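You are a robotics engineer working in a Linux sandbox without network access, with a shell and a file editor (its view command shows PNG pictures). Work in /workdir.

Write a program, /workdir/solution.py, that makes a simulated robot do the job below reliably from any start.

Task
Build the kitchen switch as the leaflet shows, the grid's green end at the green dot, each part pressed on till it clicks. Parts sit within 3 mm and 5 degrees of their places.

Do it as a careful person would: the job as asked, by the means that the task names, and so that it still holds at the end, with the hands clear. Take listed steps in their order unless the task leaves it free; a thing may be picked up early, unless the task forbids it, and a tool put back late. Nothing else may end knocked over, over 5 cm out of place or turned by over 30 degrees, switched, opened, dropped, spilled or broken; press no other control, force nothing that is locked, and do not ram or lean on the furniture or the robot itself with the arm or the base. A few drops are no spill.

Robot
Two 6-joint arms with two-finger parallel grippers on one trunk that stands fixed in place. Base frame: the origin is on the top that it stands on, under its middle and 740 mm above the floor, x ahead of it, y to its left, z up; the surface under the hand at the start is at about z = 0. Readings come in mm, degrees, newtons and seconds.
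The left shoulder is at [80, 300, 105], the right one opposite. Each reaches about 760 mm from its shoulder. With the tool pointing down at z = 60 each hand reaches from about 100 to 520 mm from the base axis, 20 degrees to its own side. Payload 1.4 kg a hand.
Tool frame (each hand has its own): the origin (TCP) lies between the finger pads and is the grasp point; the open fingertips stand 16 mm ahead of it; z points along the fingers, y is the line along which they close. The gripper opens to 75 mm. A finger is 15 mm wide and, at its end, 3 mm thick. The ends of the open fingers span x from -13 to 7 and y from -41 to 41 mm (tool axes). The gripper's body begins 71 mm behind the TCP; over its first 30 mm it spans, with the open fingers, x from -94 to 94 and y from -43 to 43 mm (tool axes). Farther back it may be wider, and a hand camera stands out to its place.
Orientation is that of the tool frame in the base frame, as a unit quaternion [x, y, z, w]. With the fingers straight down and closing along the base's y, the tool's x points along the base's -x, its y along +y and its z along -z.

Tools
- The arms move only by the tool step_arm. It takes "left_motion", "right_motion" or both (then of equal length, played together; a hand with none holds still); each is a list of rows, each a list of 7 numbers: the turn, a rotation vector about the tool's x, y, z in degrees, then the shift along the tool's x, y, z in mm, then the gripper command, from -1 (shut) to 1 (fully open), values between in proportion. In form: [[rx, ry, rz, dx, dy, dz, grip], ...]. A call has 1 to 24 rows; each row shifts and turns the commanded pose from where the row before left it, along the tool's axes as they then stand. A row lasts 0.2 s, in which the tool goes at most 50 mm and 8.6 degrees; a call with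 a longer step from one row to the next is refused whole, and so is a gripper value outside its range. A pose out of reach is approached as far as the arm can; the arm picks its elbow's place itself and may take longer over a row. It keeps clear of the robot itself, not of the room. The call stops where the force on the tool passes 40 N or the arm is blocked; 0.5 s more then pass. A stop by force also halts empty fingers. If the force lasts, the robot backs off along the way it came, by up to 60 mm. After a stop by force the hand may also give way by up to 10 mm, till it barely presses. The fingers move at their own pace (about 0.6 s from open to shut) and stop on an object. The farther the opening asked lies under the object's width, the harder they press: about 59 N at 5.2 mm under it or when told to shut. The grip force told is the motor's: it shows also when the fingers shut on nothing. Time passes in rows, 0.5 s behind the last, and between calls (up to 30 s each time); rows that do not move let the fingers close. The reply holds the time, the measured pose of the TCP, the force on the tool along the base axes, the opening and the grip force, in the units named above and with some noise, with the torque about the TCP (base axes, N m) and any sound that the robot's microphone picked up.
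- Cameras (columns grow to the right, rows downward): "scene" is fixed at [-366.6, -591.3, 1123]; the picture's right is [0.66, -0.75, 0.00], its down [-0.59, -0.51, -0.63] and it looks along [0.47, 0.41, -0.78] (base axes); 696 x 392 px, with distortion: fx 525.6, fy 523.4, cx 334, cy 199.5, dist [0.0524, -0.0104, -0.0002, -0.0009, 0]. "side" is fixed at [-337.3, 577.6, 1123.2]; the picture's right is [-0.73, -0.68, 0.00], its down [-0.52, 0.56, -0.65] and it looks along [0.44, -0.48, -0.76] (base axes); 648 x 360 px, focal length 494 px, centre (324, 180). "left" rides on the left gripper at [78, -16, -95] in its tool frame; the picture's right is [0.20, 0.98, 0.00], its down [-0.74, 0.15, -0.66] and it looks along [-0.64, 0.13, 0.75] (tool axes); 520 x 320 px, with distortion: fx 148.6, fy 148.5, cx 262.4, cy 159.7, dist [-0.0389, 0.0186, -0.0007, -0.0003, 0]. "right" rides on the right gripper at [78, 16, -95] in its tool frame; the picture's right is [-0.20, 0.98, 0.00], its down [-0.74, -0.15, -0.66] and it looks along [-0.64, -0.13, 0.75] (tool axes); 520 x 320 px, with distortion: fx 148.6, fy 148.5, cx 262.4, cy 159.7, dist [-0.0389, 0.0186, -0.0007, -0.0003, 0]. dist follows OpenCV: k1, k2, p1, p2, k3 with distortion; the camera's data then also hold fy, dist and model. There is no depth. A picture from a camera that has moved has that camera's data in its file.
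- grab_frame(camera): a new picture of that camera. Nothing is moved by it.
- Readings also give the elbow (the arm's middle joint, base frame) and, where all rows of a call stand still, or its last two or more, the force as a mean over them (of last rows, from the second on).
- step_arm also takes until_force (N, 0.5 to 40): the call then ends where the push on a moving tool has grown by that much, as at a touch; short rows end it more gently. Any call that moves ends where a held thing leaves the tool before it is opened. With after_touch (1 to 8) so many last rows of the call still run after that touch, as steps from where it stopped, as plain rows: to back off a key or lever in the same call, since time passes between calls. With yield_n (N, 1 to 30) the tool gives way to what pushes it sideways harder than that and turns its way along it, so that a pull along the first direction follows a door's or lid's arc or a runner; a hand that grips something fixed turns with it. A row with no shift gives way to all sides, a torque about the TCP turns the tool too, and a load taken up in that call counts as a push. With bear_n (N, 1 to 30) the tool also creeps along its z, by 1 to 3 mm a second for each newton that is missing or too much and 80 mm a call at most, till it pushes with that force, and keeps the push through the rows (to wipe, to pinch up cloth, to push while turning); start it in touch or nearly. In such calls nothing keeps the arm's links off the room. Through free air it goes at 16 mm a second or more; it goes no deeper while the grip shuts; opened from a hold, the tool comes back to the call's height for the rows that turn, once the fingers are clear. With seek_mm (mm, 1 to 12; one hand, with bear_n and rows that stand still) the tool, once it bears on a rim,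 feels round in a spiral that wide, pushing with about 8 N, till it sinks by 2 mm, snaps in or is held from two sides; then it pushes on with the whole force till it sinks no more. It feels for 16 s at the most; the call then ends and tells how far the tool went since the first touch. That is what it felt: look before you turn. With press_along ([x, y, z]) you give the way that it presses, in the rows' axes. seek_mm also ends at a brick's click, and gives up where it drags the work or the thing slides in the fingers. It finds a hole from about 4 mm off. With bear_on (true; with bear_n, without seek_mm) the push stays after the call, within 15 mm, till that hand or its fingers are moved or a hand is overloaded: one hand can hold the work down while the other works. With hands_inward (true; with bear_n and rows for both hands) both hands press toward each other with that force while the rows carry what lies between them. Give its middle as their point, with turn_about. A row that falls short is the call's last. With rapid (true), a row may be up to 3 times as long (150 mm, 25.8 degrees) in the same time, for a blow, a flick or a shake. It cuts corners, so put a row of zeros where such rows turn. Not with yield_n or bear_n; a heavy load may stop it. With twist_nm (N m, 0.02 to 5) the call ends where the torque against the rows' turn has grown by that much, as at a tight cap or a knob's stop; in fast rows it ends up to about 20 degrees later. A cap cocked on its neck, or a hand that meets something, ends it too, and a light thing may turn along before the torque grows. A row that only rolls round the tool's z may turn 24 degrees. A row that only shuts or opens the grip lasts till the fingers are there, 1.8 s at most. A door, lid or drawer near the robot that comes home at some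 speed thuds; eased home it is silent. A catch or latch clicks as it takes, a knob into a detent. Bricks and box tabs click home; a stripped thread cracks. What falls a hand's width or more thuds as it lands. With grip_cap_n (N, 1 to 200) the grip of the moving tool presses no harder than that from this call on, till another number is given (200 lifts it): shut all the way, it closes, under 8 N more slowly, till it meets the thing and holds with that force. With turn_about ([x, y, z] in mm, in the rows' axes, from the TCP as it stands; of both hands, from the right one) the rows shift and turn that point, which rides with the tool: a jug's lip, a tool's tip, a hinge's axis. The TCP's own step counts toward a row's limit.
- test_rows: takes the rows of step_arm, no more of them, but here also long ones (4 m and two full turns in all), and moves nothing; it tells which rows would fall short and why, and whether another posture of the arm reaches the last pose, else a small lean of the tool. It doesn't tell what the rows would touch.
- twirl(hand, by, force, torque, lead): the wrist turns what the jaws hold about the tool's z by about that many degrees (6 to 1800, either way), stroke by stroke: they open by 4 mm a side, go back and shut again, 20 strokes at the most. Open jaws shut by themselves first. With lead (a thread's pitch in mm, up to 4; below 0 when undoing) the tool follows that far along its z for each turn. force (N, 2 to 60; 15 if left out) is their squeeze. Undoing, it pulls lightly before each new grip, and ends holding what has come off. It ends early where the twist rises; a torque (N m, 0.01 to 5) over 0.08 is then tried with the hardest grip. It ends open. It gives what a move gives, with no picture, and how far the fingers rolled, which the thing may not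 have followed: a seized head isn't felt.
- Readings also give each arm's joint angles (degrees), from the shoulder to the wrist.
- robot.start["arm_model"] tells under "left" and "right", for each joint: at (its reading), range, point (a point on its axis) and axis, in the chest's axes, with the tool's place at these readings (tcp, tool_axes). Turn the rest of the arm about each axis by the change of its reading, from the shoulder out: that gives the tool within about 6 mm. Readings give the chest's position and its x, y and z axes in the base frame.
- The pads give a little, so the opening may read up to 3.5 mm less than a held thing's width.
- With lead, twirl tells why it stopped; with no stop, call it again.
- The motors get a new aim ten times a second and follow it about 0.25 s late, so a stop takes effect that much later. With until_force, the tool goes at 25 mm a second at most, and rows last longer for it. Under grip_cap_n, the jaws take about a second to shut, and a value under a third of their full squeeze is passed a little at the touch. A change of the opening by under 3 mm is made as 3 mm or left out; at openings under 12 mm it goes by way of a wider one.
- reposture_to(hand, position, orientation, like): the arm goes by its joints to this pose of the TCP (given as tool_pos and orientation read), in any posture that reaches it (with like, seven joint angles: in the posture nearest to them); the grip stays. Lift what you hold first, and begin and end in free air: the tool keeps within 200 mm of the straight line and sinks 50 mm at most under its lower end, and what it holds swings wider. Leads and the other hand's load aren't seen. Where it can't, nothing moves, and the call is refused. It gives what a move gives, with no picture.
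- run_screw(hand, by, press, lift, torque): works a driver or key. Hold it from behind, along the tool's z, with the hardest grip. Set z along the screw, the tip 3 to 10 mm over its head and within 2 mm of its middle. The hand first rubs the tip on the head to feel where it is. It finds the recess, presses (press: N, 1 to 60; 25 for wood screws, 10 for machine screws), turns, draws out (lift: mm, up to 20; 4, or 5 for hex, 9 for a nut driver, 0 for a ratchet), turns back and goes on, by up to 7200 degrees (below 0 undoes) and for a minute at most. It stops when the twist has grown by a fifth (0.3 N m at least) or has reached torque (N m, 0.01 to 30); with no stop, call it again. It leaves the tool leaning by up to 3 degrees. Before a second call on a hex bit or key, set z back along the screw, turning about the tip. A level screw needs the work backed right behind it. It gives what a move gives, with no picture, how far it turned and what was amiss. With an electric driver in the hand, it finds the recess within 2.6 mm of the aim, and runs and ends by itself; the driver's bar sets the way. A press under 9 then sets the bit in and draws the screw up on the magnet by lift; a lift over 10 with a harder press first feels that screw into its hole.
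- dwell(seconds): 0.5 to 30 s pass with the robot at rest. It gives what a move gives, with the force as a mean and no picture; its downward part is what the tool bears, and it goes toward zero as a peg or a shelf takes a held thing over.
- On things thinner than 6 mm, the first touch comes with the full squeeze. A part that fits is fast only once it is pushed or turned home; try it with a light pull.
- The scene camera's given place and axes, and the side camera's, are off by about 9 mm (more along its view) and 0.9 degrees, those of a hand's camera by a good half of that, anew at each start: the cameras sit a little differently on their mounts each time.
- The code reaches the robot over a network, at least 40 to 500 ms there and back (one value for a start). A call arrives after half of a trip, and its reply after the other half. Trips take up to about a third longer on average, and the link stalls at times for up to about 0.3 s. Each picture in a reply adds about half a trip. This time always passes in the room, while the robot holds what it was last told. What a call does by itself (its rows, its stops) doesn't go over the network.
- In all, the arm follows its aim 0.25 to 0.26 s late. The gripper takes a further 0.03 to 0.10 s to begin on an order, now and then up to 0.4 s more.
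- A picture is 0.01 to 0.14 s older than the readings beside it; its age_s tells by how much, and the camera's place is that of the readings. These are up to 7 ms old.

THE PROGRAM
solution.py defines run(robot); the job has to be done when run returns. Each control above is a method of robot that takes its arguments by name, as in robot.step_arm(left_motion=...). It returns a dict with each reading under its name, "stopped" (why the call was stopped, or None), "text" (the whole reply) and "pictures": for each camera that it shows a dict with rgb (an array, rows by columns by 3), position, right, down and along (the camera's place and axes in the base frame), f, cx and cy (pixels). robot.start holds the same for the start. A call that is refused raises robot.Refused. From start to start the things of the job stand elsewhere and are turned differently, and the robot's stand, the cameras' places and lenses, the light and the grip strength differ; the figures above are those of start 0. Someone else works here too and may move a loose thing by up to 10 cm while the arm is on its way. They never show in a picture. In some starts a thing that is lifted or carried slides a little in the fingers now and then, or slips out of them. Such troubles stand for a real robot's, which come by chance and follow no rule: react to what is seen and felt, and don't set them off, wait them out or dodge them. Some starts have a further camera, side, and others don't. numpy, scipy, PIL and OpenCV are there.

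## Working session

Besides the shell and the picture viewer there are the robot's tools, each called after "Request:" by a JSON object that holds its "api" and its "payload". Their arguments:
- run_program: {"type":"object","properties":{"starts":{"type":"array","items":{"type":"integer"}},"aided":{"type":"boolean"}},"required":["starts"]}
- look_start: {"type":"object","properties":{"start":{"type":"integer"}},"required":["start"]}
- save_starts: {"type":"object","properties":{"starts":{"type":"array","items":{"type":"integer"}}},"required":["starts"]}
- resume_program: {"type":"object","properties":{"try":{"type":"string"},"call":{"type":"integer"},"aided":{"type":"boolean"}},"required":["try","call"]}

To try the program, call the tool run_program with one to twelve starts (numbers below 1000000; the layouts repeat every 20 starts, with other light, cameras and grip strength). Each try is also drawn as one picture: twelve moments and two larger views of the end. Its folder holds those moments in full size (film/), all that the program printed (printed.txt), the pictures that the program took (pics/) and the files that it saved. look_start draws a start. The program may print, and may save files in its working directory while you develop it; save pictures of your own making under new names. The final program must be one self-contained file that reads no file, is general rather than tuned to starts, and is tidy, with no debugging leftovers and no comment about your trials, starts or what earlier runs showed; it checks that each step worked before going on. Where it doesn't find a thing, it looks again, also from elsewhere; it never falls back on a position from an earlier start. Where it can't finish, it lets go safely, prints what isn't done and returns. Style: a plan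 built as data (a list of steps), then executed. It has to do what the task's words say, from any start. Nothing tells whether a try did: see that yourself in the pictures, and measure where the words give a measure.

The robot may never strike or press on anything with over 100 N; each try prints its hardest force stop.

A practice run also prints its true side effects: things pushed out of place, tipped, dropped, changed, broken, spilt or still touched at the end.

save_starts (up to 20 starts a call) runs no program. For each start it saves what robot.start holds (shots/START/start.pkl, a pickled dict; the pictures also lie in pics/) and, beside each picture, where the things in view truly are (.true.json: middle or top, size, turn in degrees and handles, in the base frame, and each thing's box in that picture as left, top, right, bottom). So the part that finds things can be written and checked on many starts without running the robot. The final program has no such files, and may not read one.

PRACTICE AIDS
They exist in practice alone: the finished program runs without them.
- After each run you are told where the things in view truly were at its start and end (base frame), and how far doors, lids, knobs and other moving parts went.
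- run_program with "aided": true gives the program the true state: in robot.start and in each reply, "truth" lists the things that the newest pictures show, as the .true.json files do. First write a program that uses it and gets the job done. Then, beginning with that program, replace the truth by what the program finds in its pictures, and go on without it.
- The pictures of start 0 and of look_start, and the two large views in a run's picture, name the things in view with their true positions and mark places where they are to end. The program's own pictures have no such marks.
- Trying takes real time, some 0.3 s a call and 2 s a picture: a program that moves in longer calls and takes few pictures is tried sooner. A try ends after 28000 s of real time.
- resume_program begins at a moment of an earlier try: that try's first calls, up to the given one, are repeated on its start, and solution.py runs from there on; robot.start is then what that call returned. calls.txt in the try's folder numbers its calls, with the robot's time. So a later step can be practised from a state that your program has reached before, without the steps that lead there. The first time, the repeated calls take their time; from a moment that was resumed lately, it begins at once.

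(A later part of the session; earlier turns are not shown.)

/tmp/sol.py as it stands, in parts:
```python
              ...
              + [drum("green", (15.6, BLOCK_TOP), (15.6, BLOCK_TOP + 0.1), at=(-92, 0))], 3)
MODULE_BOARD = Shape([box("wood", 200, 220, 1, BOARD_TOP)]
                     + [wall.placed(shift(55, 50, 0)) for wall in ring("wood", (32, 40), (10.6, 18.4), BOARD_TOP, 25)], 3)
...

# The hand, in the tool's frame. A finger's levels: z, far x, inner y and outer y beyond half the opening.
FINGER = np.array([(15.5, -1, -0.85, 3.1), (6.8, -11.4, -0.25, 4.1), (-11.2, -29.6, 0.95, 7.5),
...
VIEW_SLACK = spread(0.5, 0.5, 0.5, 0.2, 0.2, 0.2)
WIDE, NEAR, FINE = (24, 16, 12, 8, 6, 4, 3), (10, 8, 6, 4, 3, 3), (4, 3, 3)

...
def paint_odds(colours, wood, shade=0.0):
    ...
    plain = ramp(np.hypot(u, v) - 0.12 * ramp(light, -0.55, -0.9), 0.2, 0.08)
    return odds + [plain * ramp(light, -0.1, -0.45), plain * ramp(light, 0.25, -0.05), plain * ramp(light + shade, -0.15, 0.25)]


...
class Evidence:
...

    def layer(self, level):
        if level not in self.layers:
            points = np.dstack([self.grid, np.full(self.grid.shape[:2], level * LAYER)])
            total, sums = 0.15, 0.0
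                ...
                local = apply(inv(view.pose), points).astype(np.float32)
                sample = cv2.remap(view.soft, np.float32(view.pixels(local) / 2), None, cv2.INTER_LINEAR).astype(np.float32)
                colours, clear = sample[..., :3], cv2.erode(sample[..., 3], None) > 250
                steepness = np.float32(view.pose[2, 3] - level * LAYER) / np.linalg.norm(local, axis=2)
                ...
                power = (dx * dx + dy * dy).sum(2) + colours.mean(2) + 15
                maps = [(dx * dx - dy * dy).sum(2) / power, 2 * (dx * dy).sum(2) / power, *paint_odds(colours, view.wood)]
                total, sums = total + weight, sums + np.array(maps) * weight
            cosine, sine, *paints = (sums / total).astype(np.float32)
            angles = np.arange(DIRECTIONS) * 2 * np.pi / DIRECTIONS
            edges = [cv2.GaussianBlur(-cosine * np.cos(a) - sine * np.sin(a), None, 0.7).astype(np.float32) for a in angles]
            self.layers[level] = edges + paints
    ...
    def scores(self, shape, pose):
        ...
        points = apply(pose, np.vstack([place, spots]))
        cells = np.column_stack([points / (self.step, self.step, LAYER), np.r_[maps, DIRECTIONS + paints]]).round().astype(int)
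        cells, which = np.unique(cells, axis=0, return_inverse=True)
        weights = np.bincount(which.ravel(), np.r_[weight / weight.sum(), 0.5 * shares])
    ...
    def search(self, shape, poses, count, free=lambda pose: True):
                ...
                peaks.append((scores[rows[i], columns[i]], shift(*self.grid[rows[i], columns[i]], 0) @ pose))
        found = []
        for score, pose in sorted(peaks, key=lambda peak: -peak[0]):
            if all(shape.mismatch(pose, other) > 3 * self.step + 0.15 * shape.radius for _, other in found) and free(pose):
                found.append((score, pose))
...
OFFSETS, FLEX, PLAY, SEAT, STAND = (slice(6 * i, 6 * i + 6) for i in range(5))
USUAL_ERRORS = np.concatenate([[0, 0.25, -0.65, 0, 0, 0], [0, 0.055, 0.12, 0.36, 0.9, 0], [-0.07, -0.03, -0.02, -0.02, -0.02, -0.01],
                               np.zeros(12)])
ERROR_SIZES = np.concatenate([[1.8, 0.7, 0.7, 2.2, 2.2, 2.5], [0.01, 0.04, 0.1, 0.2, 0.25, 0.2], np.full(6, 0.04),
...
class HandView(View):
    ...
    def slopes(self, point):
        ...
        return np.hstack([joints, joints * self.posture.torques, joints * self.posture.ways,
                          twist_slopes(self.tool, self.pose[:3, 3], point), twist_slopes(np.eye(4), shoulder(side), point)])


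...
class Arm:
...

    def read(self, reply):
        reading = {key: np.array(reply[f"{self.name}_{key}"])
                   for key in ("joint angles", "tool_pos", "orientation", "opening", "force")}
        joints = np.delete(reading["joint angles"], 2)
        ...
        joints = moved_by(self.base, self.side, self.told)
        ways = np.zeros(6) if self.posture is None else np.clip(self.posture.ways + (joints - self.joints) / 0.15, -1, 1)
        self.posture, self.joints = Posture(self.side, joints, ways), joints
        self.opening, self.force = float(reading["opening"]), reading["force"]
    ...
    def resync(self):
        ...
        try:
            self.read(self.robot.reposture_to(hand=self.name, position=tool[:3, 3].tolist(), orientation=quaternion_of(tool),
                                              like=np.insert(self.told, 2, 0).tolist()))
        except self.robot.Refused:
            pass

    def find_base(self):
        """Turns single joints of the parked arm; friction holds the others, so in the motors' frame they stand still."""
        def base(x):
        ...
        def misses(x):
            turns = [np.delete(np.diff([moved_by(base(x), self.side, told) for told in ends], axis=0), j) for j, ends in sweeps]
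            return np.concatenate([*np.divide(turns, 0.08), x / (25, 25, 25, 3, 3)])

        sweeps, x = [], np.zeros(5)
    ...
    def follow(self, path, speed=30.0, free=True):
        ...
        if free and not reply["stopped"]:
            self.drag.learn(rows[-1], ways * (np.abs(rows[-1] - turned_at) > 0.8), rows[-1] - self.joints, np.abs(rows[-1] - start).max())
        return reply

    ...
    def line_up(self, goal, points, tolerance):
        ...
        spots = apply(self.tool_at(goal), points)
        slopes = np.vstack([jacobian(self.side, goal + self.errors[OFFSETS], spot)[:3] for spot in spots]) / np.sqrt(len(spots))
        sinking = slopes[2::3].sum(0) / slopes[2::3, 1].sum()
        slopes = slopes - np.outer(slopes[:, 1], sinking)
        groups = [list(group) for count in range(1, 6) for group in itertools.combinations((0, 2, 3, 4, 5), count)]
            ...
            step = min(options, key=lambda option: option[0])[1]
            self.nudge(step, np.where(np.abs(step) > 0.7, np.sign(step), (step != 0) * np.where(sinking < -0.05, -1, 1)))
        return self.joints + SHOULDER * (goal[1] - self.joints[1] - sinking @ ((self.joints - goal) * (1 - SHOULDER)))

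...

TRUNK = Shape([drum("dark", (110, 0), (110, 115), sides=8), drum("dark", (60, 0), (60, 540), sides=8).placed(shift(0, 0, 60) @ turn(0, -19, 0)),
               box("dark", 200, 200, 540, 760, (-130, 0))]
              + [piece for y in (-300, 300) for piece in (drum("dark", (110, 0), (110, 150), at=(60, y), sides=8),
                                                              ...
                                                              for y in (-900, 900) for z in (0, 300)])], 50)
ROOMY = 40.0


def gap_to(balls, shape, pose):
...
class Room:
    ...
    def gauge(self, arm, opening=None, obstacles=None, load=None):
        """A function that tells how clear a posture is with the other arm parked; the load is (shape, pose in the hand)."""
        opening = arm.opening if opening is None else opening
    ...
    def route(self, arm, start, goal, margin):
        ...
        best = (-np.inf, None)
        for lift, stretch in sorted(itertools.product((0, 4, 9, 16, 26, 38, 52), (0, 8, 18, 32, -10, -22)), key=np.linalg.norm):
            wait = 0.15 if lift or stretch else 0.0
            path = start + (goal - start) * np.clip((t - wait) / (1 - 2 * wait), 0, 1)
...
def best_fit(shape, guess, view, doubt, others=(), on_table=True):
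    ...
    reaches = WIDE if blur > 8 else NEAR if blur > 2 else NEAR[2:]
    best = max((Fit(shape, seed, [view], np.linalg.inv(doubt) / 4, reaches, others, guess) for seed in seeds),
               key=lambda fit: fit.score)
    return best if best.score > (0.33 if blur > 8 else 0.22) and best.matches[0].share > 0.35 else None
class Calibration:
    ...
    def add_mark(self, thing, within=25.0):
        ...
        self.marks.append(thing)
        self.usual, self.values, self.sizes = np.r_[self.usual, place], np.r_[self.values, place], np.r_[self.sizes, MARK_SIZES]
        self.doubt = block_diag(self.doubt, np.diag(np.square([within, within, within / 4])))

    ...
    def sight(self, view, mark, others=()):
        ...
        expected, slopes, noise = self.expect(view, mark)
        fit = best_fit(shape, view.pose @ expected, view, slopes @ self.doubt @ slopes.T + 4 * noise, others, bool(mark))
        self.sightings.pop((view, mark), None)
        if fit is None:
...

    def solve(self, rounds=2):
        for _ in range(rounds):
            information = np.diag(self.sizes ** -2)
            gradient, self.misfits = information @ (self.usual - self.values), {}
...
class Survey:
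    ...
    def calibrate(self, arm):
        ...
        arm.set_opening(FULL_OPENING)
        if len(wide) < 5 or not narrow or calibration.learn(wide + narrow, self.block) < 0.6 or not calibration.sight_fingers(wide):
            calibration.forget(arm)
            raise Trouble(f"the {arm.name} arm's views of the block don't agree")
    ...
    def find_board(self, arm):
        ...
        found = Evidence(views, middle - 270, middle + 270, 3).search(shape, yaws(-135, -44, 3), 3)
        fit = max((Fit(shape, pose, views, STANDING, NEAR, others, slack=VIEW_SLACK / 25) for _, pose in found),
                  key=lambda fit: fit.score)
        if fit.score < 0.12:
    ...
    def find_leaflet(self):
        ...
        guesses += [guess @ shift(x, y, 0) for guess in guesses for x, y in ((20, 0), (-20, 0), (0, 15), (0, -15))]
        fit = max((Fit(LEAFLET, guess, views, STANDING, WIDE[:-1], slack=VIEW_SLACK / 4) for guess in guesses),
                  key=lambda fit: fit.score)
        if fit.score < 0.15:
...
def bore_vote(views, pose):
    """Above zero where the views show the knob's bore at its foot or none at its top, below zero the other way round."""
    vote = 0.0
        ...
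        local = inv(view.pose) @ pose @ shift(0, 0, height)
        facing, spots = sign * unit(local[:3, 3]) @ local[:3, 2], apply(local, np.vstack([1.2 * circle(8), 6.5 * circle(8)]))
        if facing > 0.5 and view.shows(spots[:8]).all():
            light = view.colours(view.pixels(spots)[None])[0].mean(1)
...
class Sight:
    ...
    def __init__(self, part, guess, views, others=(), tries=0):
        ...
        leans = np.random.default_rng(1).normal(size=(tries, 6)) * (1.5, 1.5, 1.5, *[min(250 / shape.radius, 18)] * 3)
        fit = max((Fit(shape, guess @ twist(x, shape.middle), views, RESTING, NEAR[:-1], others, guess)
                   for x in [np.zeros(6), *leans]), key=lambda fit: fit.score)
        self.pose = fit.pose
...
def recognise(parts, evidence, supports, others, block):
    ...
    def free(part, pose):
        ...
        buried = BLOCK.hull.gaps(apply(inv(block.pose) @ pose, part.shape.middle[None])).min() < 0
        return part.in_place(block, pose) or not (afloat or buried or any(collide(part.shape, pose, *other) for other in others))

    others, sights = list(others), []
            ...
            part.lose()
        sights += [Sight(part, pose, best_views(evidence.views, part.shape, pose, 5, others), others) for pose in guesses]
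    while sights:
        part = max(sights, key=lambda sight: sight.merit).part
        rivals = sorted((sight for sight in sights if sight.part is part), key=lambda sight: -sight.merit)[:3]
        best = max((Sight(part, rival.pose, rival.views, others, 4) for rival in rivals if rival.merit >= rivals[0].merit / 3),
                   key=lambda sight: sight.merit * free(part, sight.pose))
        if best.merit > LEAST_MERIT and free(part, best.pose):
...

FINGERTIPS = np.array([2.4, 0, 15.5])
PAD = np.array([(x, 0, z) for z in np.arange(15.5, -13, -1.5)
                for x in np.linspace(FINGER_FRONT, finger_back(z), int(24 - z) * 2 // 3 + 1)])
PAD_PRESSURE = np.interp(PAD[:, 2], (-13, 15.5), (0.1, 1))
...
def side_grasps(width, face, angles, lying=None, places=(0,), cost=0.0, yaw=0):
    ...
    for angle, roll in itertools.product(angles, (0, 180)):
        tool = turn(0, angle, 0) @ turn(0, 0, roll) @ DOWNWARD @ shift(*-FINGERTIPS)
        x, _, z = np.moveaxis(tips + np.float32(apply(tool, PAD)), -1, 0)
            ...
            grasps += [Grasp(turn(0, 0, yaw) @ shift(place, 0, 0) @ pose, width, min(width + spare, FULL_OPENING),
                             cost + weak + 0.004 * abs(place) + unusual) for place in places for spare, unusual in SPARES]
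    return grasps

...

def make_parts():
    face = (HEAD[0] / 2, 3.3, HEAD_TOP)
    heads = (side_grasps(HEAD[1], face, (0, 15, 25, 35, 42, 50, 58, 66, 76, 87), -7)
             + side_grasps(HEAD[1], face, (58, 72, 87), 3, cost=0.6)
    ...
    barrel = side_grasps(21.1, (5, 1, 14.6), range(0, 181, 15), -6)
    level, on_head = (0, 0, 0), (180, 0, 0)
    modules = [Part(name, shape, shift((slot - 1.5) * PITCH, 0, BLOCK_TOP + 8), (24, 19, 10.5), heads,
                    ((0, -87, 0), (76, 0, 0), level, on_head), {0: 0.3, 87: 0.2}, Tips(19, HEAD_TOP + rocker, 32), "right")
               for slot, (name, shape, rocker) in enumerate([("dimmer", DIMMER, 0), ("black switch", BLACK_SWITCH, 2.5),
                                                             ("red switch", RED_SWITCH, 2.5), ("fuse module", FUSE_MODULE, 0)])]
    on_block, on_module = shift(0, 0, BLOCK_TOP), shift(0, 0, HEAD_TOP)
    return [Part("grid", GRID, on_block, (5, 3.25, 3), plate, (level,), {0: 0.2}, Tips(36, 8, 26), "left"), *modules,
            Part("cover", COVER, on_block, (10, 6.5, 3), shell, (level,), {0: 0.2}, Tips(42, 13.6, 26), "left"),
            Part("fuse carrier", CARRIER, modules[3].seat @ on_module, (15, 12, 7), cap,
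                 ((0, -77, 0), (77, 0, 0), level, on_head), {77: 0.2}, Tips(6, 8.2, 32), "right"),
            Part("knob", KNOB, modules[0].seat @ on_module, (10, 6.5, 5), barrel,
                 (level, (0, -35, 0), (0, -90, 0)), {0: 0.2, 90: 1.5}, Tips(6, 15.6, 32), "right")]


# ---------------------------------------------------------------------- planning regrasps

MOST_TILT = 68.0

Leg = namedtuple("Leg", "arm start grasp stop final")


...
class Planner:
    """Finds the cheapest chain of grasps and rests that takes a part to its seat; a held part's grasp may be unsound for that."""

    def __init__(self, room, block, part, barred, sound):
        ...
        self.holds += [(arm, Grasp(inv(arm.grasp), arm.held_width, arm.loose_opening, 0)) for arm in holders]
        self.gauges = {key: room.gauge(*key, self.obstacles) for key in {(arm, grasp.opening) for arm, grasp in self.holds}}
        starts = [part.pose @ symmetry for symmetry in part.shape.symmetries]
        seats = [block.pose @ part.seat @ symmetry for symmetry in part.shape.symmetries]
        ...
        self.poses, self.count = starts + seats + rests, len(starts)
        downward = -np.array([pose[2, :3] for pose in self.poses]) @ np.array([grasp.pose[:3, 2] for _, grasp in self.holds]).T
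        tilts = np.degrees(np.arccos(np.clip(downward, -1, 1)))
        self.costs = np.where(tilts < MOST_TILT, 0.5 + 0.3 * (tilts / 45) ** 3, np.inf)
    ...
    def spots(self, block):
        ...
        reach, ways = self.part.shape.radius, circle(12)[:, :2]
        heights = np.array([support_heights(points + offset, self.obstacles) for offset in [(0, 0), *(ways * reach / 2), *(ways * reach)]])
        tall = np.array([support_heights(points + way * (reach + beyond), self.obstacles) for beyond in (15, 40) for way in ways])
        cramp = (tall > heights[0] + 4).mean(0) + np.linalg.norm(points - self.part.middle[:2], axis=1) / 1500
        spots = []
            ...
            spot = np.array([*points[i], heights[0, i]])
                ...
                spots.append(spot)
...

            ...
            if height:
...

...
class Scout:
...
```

```bash
cd /workdir; cp -r src /tmp/src_before_tidy; python3 - <<'E'
import sys; sys.path[:0]=['dev']
from ed import sub
f='s10_parts.py'
sub(f,'''"""Above zero where the views show the knob's bore at its foot or none at its top, below zero the other way round."""''',
'''"""Above zero where the views show the knob's bore at its foot or none at its top; else below zero."""''')
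sub(f,'''        facing, spots = sign * unit(local[:3, 3]) @ local[:3, 2], apply(local, np.vstack([1.2 * circle(8), 6.5 * circle(8)]))
''','''        facing = sign * unit(local[:3, 3]) @ local[:3, 2]
        spots = apply(local, np.vstack([1.2 * circle(8), 6.5 * circle(8)]))
''')
sub(f,'''        return part.in_place(block, pose) or not (afloat or buried or any(collide(part.shape, pose, *other) for other in others))
''','''        collisions = (collide(part.shape, pose, *other) for other in others)
        return part.in_place(block, pose) or not (afloat or buried or any(collisions))
''')
sub(f,'''        sights += [Sight(part, pose, best_views(evidence.views, part.shape, pose, 5, others), others) for pose in guesses]
''','''        sights += [Sight(part, pose, best_views(evidence.views, part.shape, pose, 5, others), others)
                   for pose in guesses]
''')
sub(f,'''        best = max((Sight(part, rival.pose, rival.views, others, 4) for rival in rivals if rival.merit >= rivals[0].merit / 3),
''','''        rivals = [rival for rival in rivals if rival.merit >= rivals[0].merit / 3]
        best = max((Sight(part, rival.pose, rival.views, others, 4) for rival in rivals),
''')
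f='s11_plan.py'
sub(f,'''                             cost + weak + 0.004 * abs(place) + unusual) for place in places for spare, unusual in SPARES]''',
'''                             cost + weak + 0.004 * abs(place) + unusual)
                       for place in places for spare, unusual in SPARES]''')
s=open('src/'+f).read(); a=s.index('    level, on_head = (0, 0, 0)'); b=s.index('# ---------------------------------------------------------------------- planning')
s=s[:a]+'''    level, on_head = (0, 0, 0), (180, 0, 0)
    row = [("dimmer", DIMMER, 0), ("black switch", BLACK_SWITCH, 2.5), ("red switch", RED_SWITCH, 2.5),
           ("fuse module", FUSE_MODULE, 0)]
    modules = [Part(name, shape, shift((slot - 1.5) * PITCH, 0, BLOCK_TOP + 8), heights=(24, 19, 10.5), grasps=heads,
                    lies=((0, -87, 0), (76, 0, 0), level, on_head), rests={0: 0.3, 87: 0.2},
                    tips=Tips(19, HEAD_TOP + rocker, 32), hand="right")
               for slot, (name, shape, rocker) in enumerate(row)]
    on_block, on_module = shift(0, 0, BLOCK_TOP), shift(0, 0, HEAD_TOP)
    grid = Part("grid", GRID, on_block, heights=(5, 3.25, 3), grasps=plate,
                lies=(level,), rests={0: 0.2}, tips=Tips(36, 8, 26), hand="left")
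    cover = Part("cover", COVER, on_block, heights=(10, 6.5, 3), grasps=shell,
                 lies=(level,), rests={0: 0.2}, tips=Tips(42, 13.6, 26), hand="left")
    carrier = Part("fuse carrier", CARRIER, modules[3].seat @ on_module, heights=(15, 12, 7), grasps=cap,
                   lies=((0, -77, 0), (77, 0, 0), level, on_head), rests={77: 0.2}, tips=Tips(6, 8.2, 32), hand="right")
    knob = Part("knob", KNOB, modules[0].seat @ on_module, heights=(10, 6.5, 5), grasps=barrel,
                lies=(level, (0, -35, 0), (0, -90, 0)), rests={0: 0.2, 90: 1.5}, tips=Tips(6, 15.6, 32), hand="right")
    return [grid, *modules, cover, carrier, knob]


'''+s[b:]
open('src/'+f,'w').write(s)
sub(f,'''def make_parts():
''','''def make_parts():
    """The parts as the leaflet has them; the block's green dot and the grid's green end both lie toward -x."""
''')
sub(f,'''    """Finds the cheapest chain of grasps and rests that takes a part to its seat; a held part's grasp may be unsound for that."""
''','''    """Finds the cheapest chain of grasps and rests that takes a part to its seat.

    Costs are kept in a table with a row for each pose of the part (where it is, its seat, the rests)
    and a column for each grasp of each arm. The grasp of a held part comes last; unless it is
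    `sound`, the part must be put down and taken anew.
    """
''')
sub(f,'''        self.gauges = {key: room.gauge(*key, self.obstacles) for key in {(arm, grasp.opening) for arm, grasp in self.holds}}
''','''        hands = {(arm, grasp.opening) for arm, grasp in self.holds}
        self.gauges = {hand: room.gauge(*hand, self.obstacles) for hand in hands}
''')
sub(f,'''        downward = -np.array([pose[2, :3] for pose in self.poses]) @ np.array([grasp.pose[:3, 2] for _, grasp in self.holds]).T
''','''        approaches = np.array([grasp.pose[:3, 2] for _, grasp in self.holds])
        downward = -np.array([pose[2, :3] for pose in self.poses]) @ approaches.T
''')
sub(f,'''        heights = np.array([support_heights(points + offset, self.obstacles) for offset in [(0, 0), *(ways * reach / 2), *(ways * reach)]])
        tall = np.array([support_heights(points + way * (reach + beyond), self.obstacles) for beyond in (15, 40) for way in ways])
''','''        under, around = [(0, 0), *(ways * reach / 2), *(ways * reach)], [*(ways * (reach + 15)), *(ways * (reach + 40))]
        heights, tall = (np.array([support_heights(points + offset, self.obstacles) for offset in offsets])
                         for offsets in (under, around))
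''')
sub(f,'''            if np.ptp(heights[:, i]) < 0.5 and spot[2] < 12 and all(np.linalg.norm(spot - other) > 70 for other in spots):
''','''            level = np.ptp(heights[:, i]) < 0.5 and spot[2] < 12
            if level and all(np.linalg.norm(spot - other) > 70 for other in spots):
''')
sub(f,'''        on_block = [(x, y, BLOCK_TOP) for x, y in [(94, 0), (94, 44), (88, 46), (45, 50), (0, 50)]] if reach < 40 else []
        mirrored = {(a * x, b * y, z) for x, y, z in on_block for a in (-1, 1) for b in (-1, 1)}
''','''        on_block = [(94, 0), (94, 44), (88, 46), (45, 50), (0, 50)] if reach < 40 else []
        mirrored = {(a * x, b * y, BLOCK_TOP) for x, y in on_block for a in (-1, 1) for b in (-1, 1)}
''')
sub(f,'''                brush = min(brush, gap_to(arm.balls(raised, grasp.opening)[0], self.part.shape, tool @ inv(grasp.pose)) + grace)
''','''                hand = arm.balls(raised, grasp.opening)[0]
                brush = min(brush, gap_to(hand, self.part.shape, tool @ inv(grasp.pose)) + grace)
''')
sub(f,'''        gap = min(gap + 4, *(clearance(joints + way * np.eye(6)[j] * 0.8) + 2.5 + grace for j in (0, 3) for way in (-1, 1)))
''','''        wobbles = [way * np.eye(6)[j] for j in (0, 3) for way in (-0.8, 0.8)]
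        gap = min(gap + 4, *(clearance(joints + wobble) + 2.5 + grace for wobble in wobbles))
''')
sub(f,'''                + (0.1 + 0.6 * at_seat) * ramp(sight, 50, 90) + 0.4 * ramp(reach, 450, 550) + 0.3 * ramp(reach, 170, 110))''',
'''                + (0.1 + 0.6 * at_seat) * ramp(sight, 50, 90)
                + 0.4 * ramp(reach, 450, 550) + 0.3 * ramp(reach, 170, 110))''')
sub(f,'''            if holding[column] + seats[:, column].min() < best[0]:
                total, chain = holding[column] + seats[:, column].min(), [(self.count + seats[:, column].argmin(), column)]
''','''            total = holding[column] + seats[:, column].min()
            if total < best[0]:
                chain = [(self.count + seats[:, column].argmin(), column)]
''')
f='s12_scout.py'
sub(f,'''            self.recognise([part for part in self.parts if part.hand == arm.name], survey.overviews[arm], board.middle, 220)
''','''            parts = [part for part in self.parts if part.hand == arm.name]
            self.recognise(parts, survey.overviews[arm], board.middle, 220)
''')
sub(f,'''            rival = max((Fit(thing.shape, pose, views, STANDING, WIDE, others) for _, pose in found), key=lambda fit: fit.score)
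''','''            rival = best_of(Fit(thing.shape, pose, views, STANDING, WIDE, others) for _, pose in found)
''')
sub(f,'''            for each in [part for part in self.parts if part.pose is not None and part.offered and thing is self.block] + [thing]:
''','''            riders = [part for part in self.parts if thing is self.block and part.offered and part.pose is not None]
            for each in [thing, *riders]:
''')
sub(f,'''                views += self.room.tour(arm, self.room.viewpoints(arm, middle, distances, 4 - len(views), 30, margin=14))
''','''                postures = self.room.viewpoints(arm, middle, distances, 4 - len(views), 30, margin=14)
                views += self.room.tour(arm, postures)
''')
sub(f,'''        return part.shape is GRID and (np.abs(pose[:3, 3] - (0, 45, 15)) < (12, 40, 7)).all() and abs(pose[0, 0]) > 0.985
''','''        between = (np.abs(pose[:3, 3] - (0, 45, 15)) < (12, 40, 7)).all()
        return part.shape is GRID and between and abs(pose[0, 0]) > 0.985
''')
sub(f,'''        hangs = Fit(board.shape, grid.pose @ inv(taken_from) @ board.pose, [view], spread(3, 3, 3, 4, 4, 2), WIDE, others, slack=RIGID)
''','''        lifted = grid.pose @ inv(taken_from) @ board.pose
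        hangs = Fit(board.shape, lifted, [view], spread(3, 3, 3, 4, 4, 2), WIDE, others, slack=RIGID)
''')
f='s4_view.py'
sub(f,'WIDE, NEAR, FINE = (24, 16, 12, 8, 6, 4, 3), (10, 8, 6, 4, 3, 3), (4, 3, 3)','WIDE, NEAR = (24, 16, 12, 8, 6, 4, 3), (10, 8, 6, 4, 3, 3)')
s=open('src/'+f).read().rstrip('\n')+'''


def best_of(fits):
    return max(fits, key=lambda fit: fit.score)
'''
open('src/'+f,'w').write(s)
sub('s8_calib.py','''    best = max((Fit(shape, seed, [view], np.linalg.inv(doubt) / 4, reaches, others, guess) for seed in seeds),
               key=lambda fit: fit.score)''','''    best = best_of(Fit(shape, seed, [view], np.linalg.inv(doubt) / 4, reaches, others, guess) for seed in seeds)''')
sub('s9_survey.py','''        fit = max((Fit(shape, pose, views, STANDING, NEAR, others, slack=VIEW_SLACK / 25) for _, pose in found),
                  key=lambda fit: fit.score)''','''        fit = best_of(Fit(shape, pose, views, STANDING, NEAR, others, slack=VIEW_SLACK / 25) for _, pose in found)''')
sub('s9_survey.py','''        fit = max((Fit(LEAFLET, guess, views, STANDING, WIDE[:-1], slack=VIEW_SLACK / 4) for guess in guesses),
                  key=lambda fit: fit.score)''','''        fit = best_of(Fit(LEAFLET, guess, views, STANDING, WIDE[:-1], slack=VIEW_SLACK / 4) for guess in guesses)''')
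sub('s10_parts.py','''        fit = max((Fit(shape, guess @ twist(x, shape.middle), views, RESTING, NEAR[:-1], others, guess)
                   for x in [np.zeros(6), *leans]), key=lambda fit: fit.score)''','''        fit = best_of(Fit(shape, guess @ twist(x, shape.middle), views, RESTING, NEAR[:-1], others, guess)
                      for x in [np.zeros(6), *leans])''')
f='s13_fit.py'
sub(f,'''PECKS = [(0, 0), (0, 0)] + [(r * np.cos(a), r * np.sin(a)) for r, a in zip(np.linspace(0.9, 1.5, 4), np.arange(4) * 2.4)]''',
'''PECKS = [(0, 0), (0, 0), (0.9, 0), (-0.8, 0.7), (0.1, -1.3), (0.9, 1.2)]''')
sub(f,'''            return aside < 3 and abs(above) < 3 and angle < 5 or self.presses > 2 and part.in_place(self.scout.block, part.pose)
''','''            seated = aside < 3 and abs(above) < 3 and angle < 5
            return seated or self.presses > 2 and part.in_place(self.scout.block, part.pose)
''')
sub(f,'''            return [arm.joints_for(shift(*foot) @ heading @ shift(behind + x, 0, 4) @ roll @ DOWNWARD @ shift(*-FINGERTIPS))
                    for x in np.linspace(0, SHOVE + 5, 5)]''','''            return [arm.joints_for(shift(*foot) @ heading @ shift(behind + x, 0, 4) @ roll @ TIPS_DOWN)
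                    for x in np.linspace(0, SHOVE + 5, 5)]''')
sub(f,'''@ yaw @ turn(0, lean, 0) @ DOWNWARD @ shift(*-FINGERTIPS)''','''@ yaw @ turn(0, lean, 0) @ TIPS_DOWN''')
sub('s11_plan.py','''turn(0, 0, roll) @ DOWNWARD @ shift(*-FINGERTIPS)''','''turn(0, 0, roll) @ TIPS_DOWN''')
sub('s11_plan.py','''FINGERTIPS = np.array([2.4, 0, 15.5])
''','''FINGERTIPS = np.array([2.4, 0, 15.5])
TIPS_DOWN = DOWNWARD @ shift(*-FINGERTIPS)
''')
sub(f,'''        best = max(itertools.product(self.room.arms, yaws(0, 360, 20), yaws(90, 271, 90)), key=lambda option: ease(*option))
''','''        options = itertools.product(self.room.arms, yaws(0, 360, 20), yaws(90, 271, 90))
        best = max(options, key=lambda option: ease(*option))
''')
sub(f,'''        """Takes the grid out from between the ribs by rolling it toward the board's long side, which holds the board down."""''',
'''        """Rolls the grid out from between the ribs, toward the board's long side, so that the board stays down."""''')
sub(f,'''            return [arm.joints_for(shift(0, 0, height) @ grid.pose @ twist(np.array([0, 0, 0, -side * roll, 0, 0]), (0, 26 * side, -8)) @ grasp)
                    for roll, height in stages]''','''            edge = shift(0, 26 * side, -8)
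            poses = [shift(0, 0, height) @ grid.pose @ edge @ turn(-side * roll, 0, 0) @ inv(edge)
                     for roll, height in stages]
            return [arm.joints_for(pose @ grasp) for pose in poses]''')
sub(f,'''            path, clearance = way(arm, grasp.pose), self.room.gauge(arm, grasp.opening, self.room.obstacles([grid, board]))
''','''            path = way(arm, grasp.pose)
            clearance = self.room.gauge(arm, grasp.opening, self.room.obstacles([grid, board]))
''')
sub(f,'''        slid = max((Fit(part.shape, shift(0, 0, -drop) @ guess, [view], axes.T @ SLID @ axes, NEAR, centre=guess, slack=RIGID)
                    for drop in (0, 4, 8)), key=lambda fit: fit.score)''','''        slid = best_of(Fit(part.shape, shift(0, 0, -drop) @ guess, [view], axes.T @ SLID @ axes, NEAR, (), guess, RIGID)
                       for drop in (0, 4, 8))''')
sub(f,'''            line = [arm.joints_for(shift(0, 0, height) @ seat @ inv(arm.grasp)) for height in np.linspace(above, 0, 5)[1:]]
''','''            heights = np.linspace(above, 0, 5)[1:]
            line = [arm.joints_for(shift(0, 0, height) @ seat @ inv(arm.grasp)) for height in heights]
''')
sub(f,'''        """Pushes harder and harder till there is a new click; only gently above a height, where a jam could give way with a bang."""
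''','''        """Pushes harder and harder till there is a new click.

        While the tool is above the highest, the push stays gentle: a jam up there would give way with a bang.
        """
''')
sub(f,'''        fit = max((Fit(part.shape, guess, [view], spread(1, 1, 3, 3, 3, 2), NEAR[1:], [(block.shape, shift(0, 0, -1.5) @ seen)],
                       slack=RIGID) for guess in guesses), key=lambda fit: fit.score)
''','''        others = [(block.shape, shift(0, 0, -1.5) @ seen)]
        fit = best_of(Fit(part.shape, guess, [view], SET_IN, NEAR[1:], others, slack=RIGID) for guess in guesses)
''')
sub(f,'''GRIPPED, SLID = spread(1, 0.4, 1, 0.7, 1.5, 0.7), spread(4, 0.8, 4, 2, 12, 2)''','''GRIPPED, SLID, SET_IN = spread(1, 0.4, 1, 0.7, 1.5, 0.7), spread(4, 0.8, 4, 2, 12, 2), spread(1, 1, 3, 3, 3, 2)''')
sub(f,'''        if fit.score < 0.1 and not self.presses:
            self.presses += 1
            raise Trouble(f"the {part.name} isn't seen in its place")
        self.presses += 1
        goal = arm.line_up(arm.joints_for(shift(0, 0, 2) @ seen @ tool), FINGERTIPS + np.array([(0, -15, 0), (0, 15, 0)]), 0.9)
''','''        self.presses += 1
        if fit.score < 0.1 and self.presses == 1:
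            raise Trouble(f"the {part.name} isn't seen in its place")
        tips = FINGERTIPS + np.array([(0, -15, 0), (0, 15, 0)])
        goal = arm.line_up(arm.joints_for(shift(0, 0, 2) @ seen @ tool), tips, 0.9)
''')
sub(f,'''    def grip(self, arm, part, grasp):
''','''    def grip(self, arm, part, grasp):
        """Shuts the fingers on a part and checks by their opening that they have it."""
''')
sub(f,'''    def take(self, part):
''','''    def take(self, part):
        """Picks a part up by the first grasp of its best chain."""
''')
sub(f,'''    def carry(self, arm):
''','''    def carry(self, arm):
        """Brings a held part to its seat or its next rest, or else back to where it was taken."""
''')
sub(f,'''    def put_down(self, arm, rest):
''','''    def put_down(self, arm, rest):
        """Lowers the held part till it stands at a rest, and lets it go."""
''')
sub(f,'''    def set_in(self, arm, place):
''','''    def set_in(self, arm, place):
        """Tries the held part on its place on the block till it sinks in, lets it go and presses it."""
''')
f='s3_models.py'
s=open('src/'+f).read(); a=s.index('MODULE_BOARD ='); b=s.index('# The hand, in the tool')
s=s[:a]+'''HOLDER = [wall.placed(shift(55, 50, 0)) for wall in ring("wood", (32, 40), (10.6, 18.4), BOARD_TOP, 25)]
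RIBS = [box("wood", 8, 60, BOARD_TOP, 17, (k * 55.4, 45)) for k in (-1, 1)]
MODULE_BOARD, FRAME_BOARD = (Shape([box("wood", 200, 220, 1, BOARD_TOP), *top], 3) for top in (HOLDER, RIBS))
LEAFLET = Shape([Solid("white", [(x, y + thick, z) for x in (-210, 210)
                                 for y, z in ((0, 0), (143, 264)) for thick in (0, 3)])], 6)


def module(paint, top):
    """A module, its origin under its flange."""
    body = loft("dark", (16.8, 23.8, -23.85), (21.1, 28.1, -18.9), (21.1, 28.1, 0))
    return Shape([body, box(paint, 22.8, 37.5, 0, 2.3), *top], 1.5, 2)


HEAD, HEAD_TOP, PITCH = (22.8, 29.7), 13.3, 24.5
WINDOWS = (3 * PITCH + 21.6, 28.5)
DIMMER = module("white", [box("white", *HEAD, 2.3, HEAD_TOP),
                          drum("metal", (5.8, HEAD_TOP), (5.8, 21.2), (2.6, 24), sides=18)])
BLACK_SWITCH, RED_SWITCH = (module(paint, [box(paint, *HEAD, 2.3, HEAD_TOP), box(paint, 15.8, 23.8, HEAD_TOP, 15.8)])
                            for paint in ("dark", "red"))
FUSE_MODULE = module("blue", ring("blue", HEAD, (10.2, 18.4), 2.3, HEAD_TOP))
CARRIER = Shape([box("yellow", 14.4, 23.7, 0, 8.2),
                 loft("yellow", (5.8, 14.3, -14.8), (9.7, 18.2, -11.8), (9.7, 18.2, 0))], 1.2, 2)
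KNOB = Shape([drum("white", (21.1, 0), (21.1, 15.6), sides=24)], 1.5, 24)
GRID = Shape(ring("grey", (127, 48.1), WINDOWS, 0, 8) + ring("grey", (111, 39), WINDOWS, -5, 0)
             + [box("grey", PITCH - 21.6, WINDOWS[1], -3.5, 8, (k * PITCH, 0)) for k in (-1, 0, 1)]
             + [box("green", 12.8, 40, 8, 8.1, (-57, 0))], 2.5)
COVER = Shape(ring("white", (146.2, 58.4), (97.5, 30.7), 11.6, 13.6)
              + ring("white", (146.2, 58.4), (140, 52), 0, 11.6), 2.5, 2)

'''+s[b:]
open('src/'+f,'w').write(s)
f='s5_search.py'
sub(f,'''    return odds + [plain * ramp(light, -0.1, -0.45), plain * ramp(light, 0.25, -0.05), plain * ramp(light + shade, -0.15, 0.25)]
''','''    dark, grey, white = ramp(light, -0.1, -0.45), ramp(light, 0.25, -0.05), ramp(light + shade, -0.15, 0.25)
    return odds + [plain * dark, plain * grey, plain * white]
''')
sub(f,'''                sample = cv2.remap(view.soft, np.float32(view.pixels(local) / 2), None, cv2.INTER_LINEAR).astype(np.float32)
''','''                sample = np.float32(cv2.remap(view.soft, np.float32(view.pixels(local) / 2), None, cv2.INTER_LINEAR))
''')
sub(f,'''                maps = [(dx * dx - dy * dy).sum(2) / power, 2 * (dx * dy).sum(2) / power, *paint_odds(colours, view.wood)]
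''','''                maps = [(dx * dx - dy * dy).sum(2) / power, 2 * (dx * dy).sum(2) / power]
                maps += paint_odds(colours, view.wood)
''')
sub(f,'''cv2.GaussianBlur(-cosine * np.cos(a) - sine * np.sin(a), None, 0.7).astype(np.float32) for''','''np.float32(cv2.GaussianBlur(-cosine * np.cos(a) - sine * np.sin(a), None, 0.7)) for''')
sub(f,'''        cells = np.column_stack([points / (self.step, self.step, LAYER), np.r_[maps, DIRECTIONS + paints]]).round().astype(int)
        cells, which = np.unique(cells, axis=0, return_inverse=True)''','''        cells = np.column_stack([points / (self.step, self.step, LAYER), np.r_[maps, DIRECTIONS + paints]])
        cells, which = np.unique(cells.round().astype(int), axis=0, return_inverse=True)''')
sub(f,'''        found = []
        for score, pose in sorted(peaks, key=lambda peak: -peak[0]):
            if all(shape.mismatch(pose, other) > 3 * self.step + 0.15 * shape.radius for _, other in found) and free(pose):''','''        found, unlike = [], 3 * self.step + 0.15 * shape.radius
        for score, pose in sorted(peaks, key=lambda peak: -peak[0]):
            if all(shape.mismatch(pose, other) > unlike for _, other in found) and free(pose):''')
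sub(f,'''    def layer(self, level):
''','''    def layer(self, level):
        """Maps of the edges in each direction and of each paint, with the views cast on a level plane."""
''')
f='s6_arm.py'
sub(f,'''USUAL_ERRORS = np.concatenate([[0, 0.25, -0.65, 0, 0, 0], [0, 0.055, 0.12, 0.36, 0.9, 0], [-0.07, -0.03, -0.02, -0.02, -0.02, -0.01],
                               np.zeros(12)])''','''USUAL_ERRORS = np.concatenate([[0, 0.25, -0.65, 0, 0, 0], [0, 0.055, 0.12, 0.36, 0.9, 0],
                               [-0.07, -0.03, -0.02, -0.02, -0.02, -0.01], np.zeros(12)])''')
sub(f,'''                          twist_slopes(self.tool, self.pose[:3, 3], point), twist_slopes(np.eye(4), shoulder(side), point)])''',
'''                          twist_slopes(self.tool, self.pose[:3, 3], point),
                          twist_slopes(np.eye(4), shoulder(side), point)])''')
sub(f,'''        ways = np.zeros(6) if self.posture is None else np.clip(self.posture.ways + (joints - self.joints) / 0.15, -1, 1)
''','''        ways = np.clip(self.posture.ways + (joints - self.joints) / 0.15, -1, 1) if self.posture else np.zeros(6)
''')
sub(f,'''    def read(self, reply):
''','''    def read(self, reply):
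        """Takes in a reply; the joint angles are refined by the tool's pose, which is told more finely."""
''')
sub(f,'''            self.read(self.robot.reposture_to(hand=self.name, position=tool[:3, 3].tolist(), orientation=quaternion_of(tool),
                                              like=np.insert(self.told, 2, 0).tolist()))
        except self.robot.Refused:
            pass''','''            reply = self.robot.reposture_to(hand=self.name, position=tool[:3, 3].tolist(),
                                            orientation=quaternion_of(tool), like=np.insert(self.told, 2, 0).tolist())
        except self.robot.Refused:
            return
        self.read(reply)''')
sub(f,'''"""Turns single joints of the parked arm; friction holds the others, so in the motors' frame they stand still."""''',
'''"""Turns single joints of the parked arm: in the motors' frame the others, held by friction, stand still."""''')
sub(f,'''            turns = [np.delete(np.diff([moved_by(base(x), self.side, told) for told in ends], axis=0), j) for j, ends in sweeps]
''','''            turns = [np.delete(np.diff([moved_by(base(x), self.side, told) for told in ends], axis=0), j)
                     for j, ends in sweeps]
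''')
sub(f,'''            self.drag.learn(rows[-1], ways * (np.abs(rows[-1] - turned_at) > 0.8), rows[-1] - self.joints, np.abs(rows[-1] - start).max())
''','''            goal = rows[-1]
            sure_ways = ways * (np.abs(goal - turned_at) > 0.8)
            self.drag.learn(goal, sure_ways, goal - self.joints, np.abs(goal - start).max())
''')
sub(f,'''        slopes = np.vstack([jacobian(self.side, goal + self.errors[OFFSETS], spot)[:3] for spot in spots]) / np.sqrt(len(spots))
''','''        slopes = np.vstack([jacobian(self.side, goal + self.errors[OFFSETS], spot)[:3] for spot in spots])
        slopes = slopes / np.sqrt(len(spots))
''')
sub(f,'''            self.nudge(step, np.where(np.abs(step) > 0.7, np.sign(step), (step != 0) * np.where(sinking < -0.05, -1, 1)))
''','''            downhill = (step != 0) * np.where(sinking < -0.05, -1, 1)
            self.nudge(step, np.where(np.abs(step) > 0.7, np.sign(step), downhill))
''')
f='s7_room.py'
sub(f,'''TRUNK = Shape([drum("dark", (110, 0), (110, 115), sides=8), drum("dark", (60, 0), (60, 540), sides=8).placed(shift(0, 0, 60) @ turn(0, -19, 0)),
               box("dark", 200, 200, 540, 760, (-130, 0))]''','''# The trunk's foot, its pole, which leans back, its head and the feet of the arms.
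TRUNK = Shape([drum("dark", (110, 0), (110, 115), sides=8),
               drum("dark", (60, 0), (60, 540), sides=8).placed(shift(0, 0, 60) @ turn(0, -19, 0)),
               box("dark", 200, 200, 540, 760, (-130, 0))]''')
sub(f,'''"""A function that tells how clear a posture is with the other arm parked; the load is (shape, pose in the hand)."""''',
'''"""A function that tells how clear a posture is with the other arm parked; a load is (shape, pose in hand)."""''')
sub(f,'''        for lift, stretch in sorted(itertools.product((0, 4, 9, 16, 26, 38, 52), (0, 8, 18, 32, -10, -22)), key=np.linalg.norm):
''','''        for lift, stretch in ARCHES:
''')
sub(f,'''ROOMY = 40.0
''','''ROOMY = 40.0
ARCHES = sorted(itertools.product((0, 4, 9, 16, 26, 38, 52), (0, 8, 18, 32, -10, -22)), key=np.linalg.norm)
''')
f='s8_calib.py'
sub(f,'''        self.usual, self.values, self.sizes = np.r_[self.usual, place], np.r_[self.values, place], np.r_[self.sizes, MARK_SIZES]
''','''        self.usual, self.values = np.r_[self.usual, place], np.r_[self.values, place]
        self.sizes = np.r_[self.sizes, MARK_SIZES]
''')
sub(f,'''        fit = best_fit(shape, view.pose @ expected, view, slopes @ self.doubt @ slopes.T + 4 * noise, others, bool(mark))
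''','''        doubt = slopes @ self.doubt @ slopes.T + 4 * noise
        fit = best_fit(shape, view.pose @ expected, view, doubt, others, on_table=mark is not None)
''')
sub(f,'''    def solve(self, rounds=2):
''','''    def solve(self, rounds=2):
        """Robust least squares over all sightings."""
''')
sub('s9_survey.py','''        if len(wide) < 5 or not narrow or calibration.learn(wide + narrow, self.block) < 0.6 or not calibration.sight_fingers(wide):
''','''        if (len(wide) < 5 or not narrow or calibration.learn(wide + narrow, self.block) < 0.6
                or not calibration.sight_fingers(wide)):
''')
E
python3 dev/build.py /tmp/sol.py; awk 'length>120' /tmp/sol.py; python3 dev/unused.py /tmp/sol.py; grep -n "key=lambda fit" /tmp/sol.py; cd dev; timeout 100 python3 t45.py 0 "[None]"
```

```text
2366 lines
unused []
undefined ['sides', 'trouble']
no doc ['clearance']
twice []
530:    return max(fits, key=lambda fit: fit.score)
031 20 None [295. -37.] -43 1.2 3.3 2.2 3.1 3.1 1.0 NONE(fuse carrier start0 seat1) 1.1
031 22 None [345. 111.] -9 1.1 2.4 4.0 3.7 3.9 1.0 3.3 1.3
035 24 None [230.  36.] 5 1.1 3.1 4.0 3.5 2.3 1.0 2.3 1.0
035 26 None [ 249. -115.] -31 1.2 ? 3.5 3.1 ? 1.2 3.2 1.3
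035 28 None [300. -17.] 170 1.2 3.2 3.2 3.6 3.0 1.0 4.1 1.1
031 30 None [346. -73.] 38 2.9 4.5 3.2 3.1 3.3 2.6 4.2 1.0
```

```bash
cd /workdir; python3 dev/build.py; wc -l solution.py; python3 dev/unused.py solution.py
```

```text
2366 lines
2366 solution.py
unused []
undefined ['sides', 'trouble']
no doc ['clearance']
twice []
```

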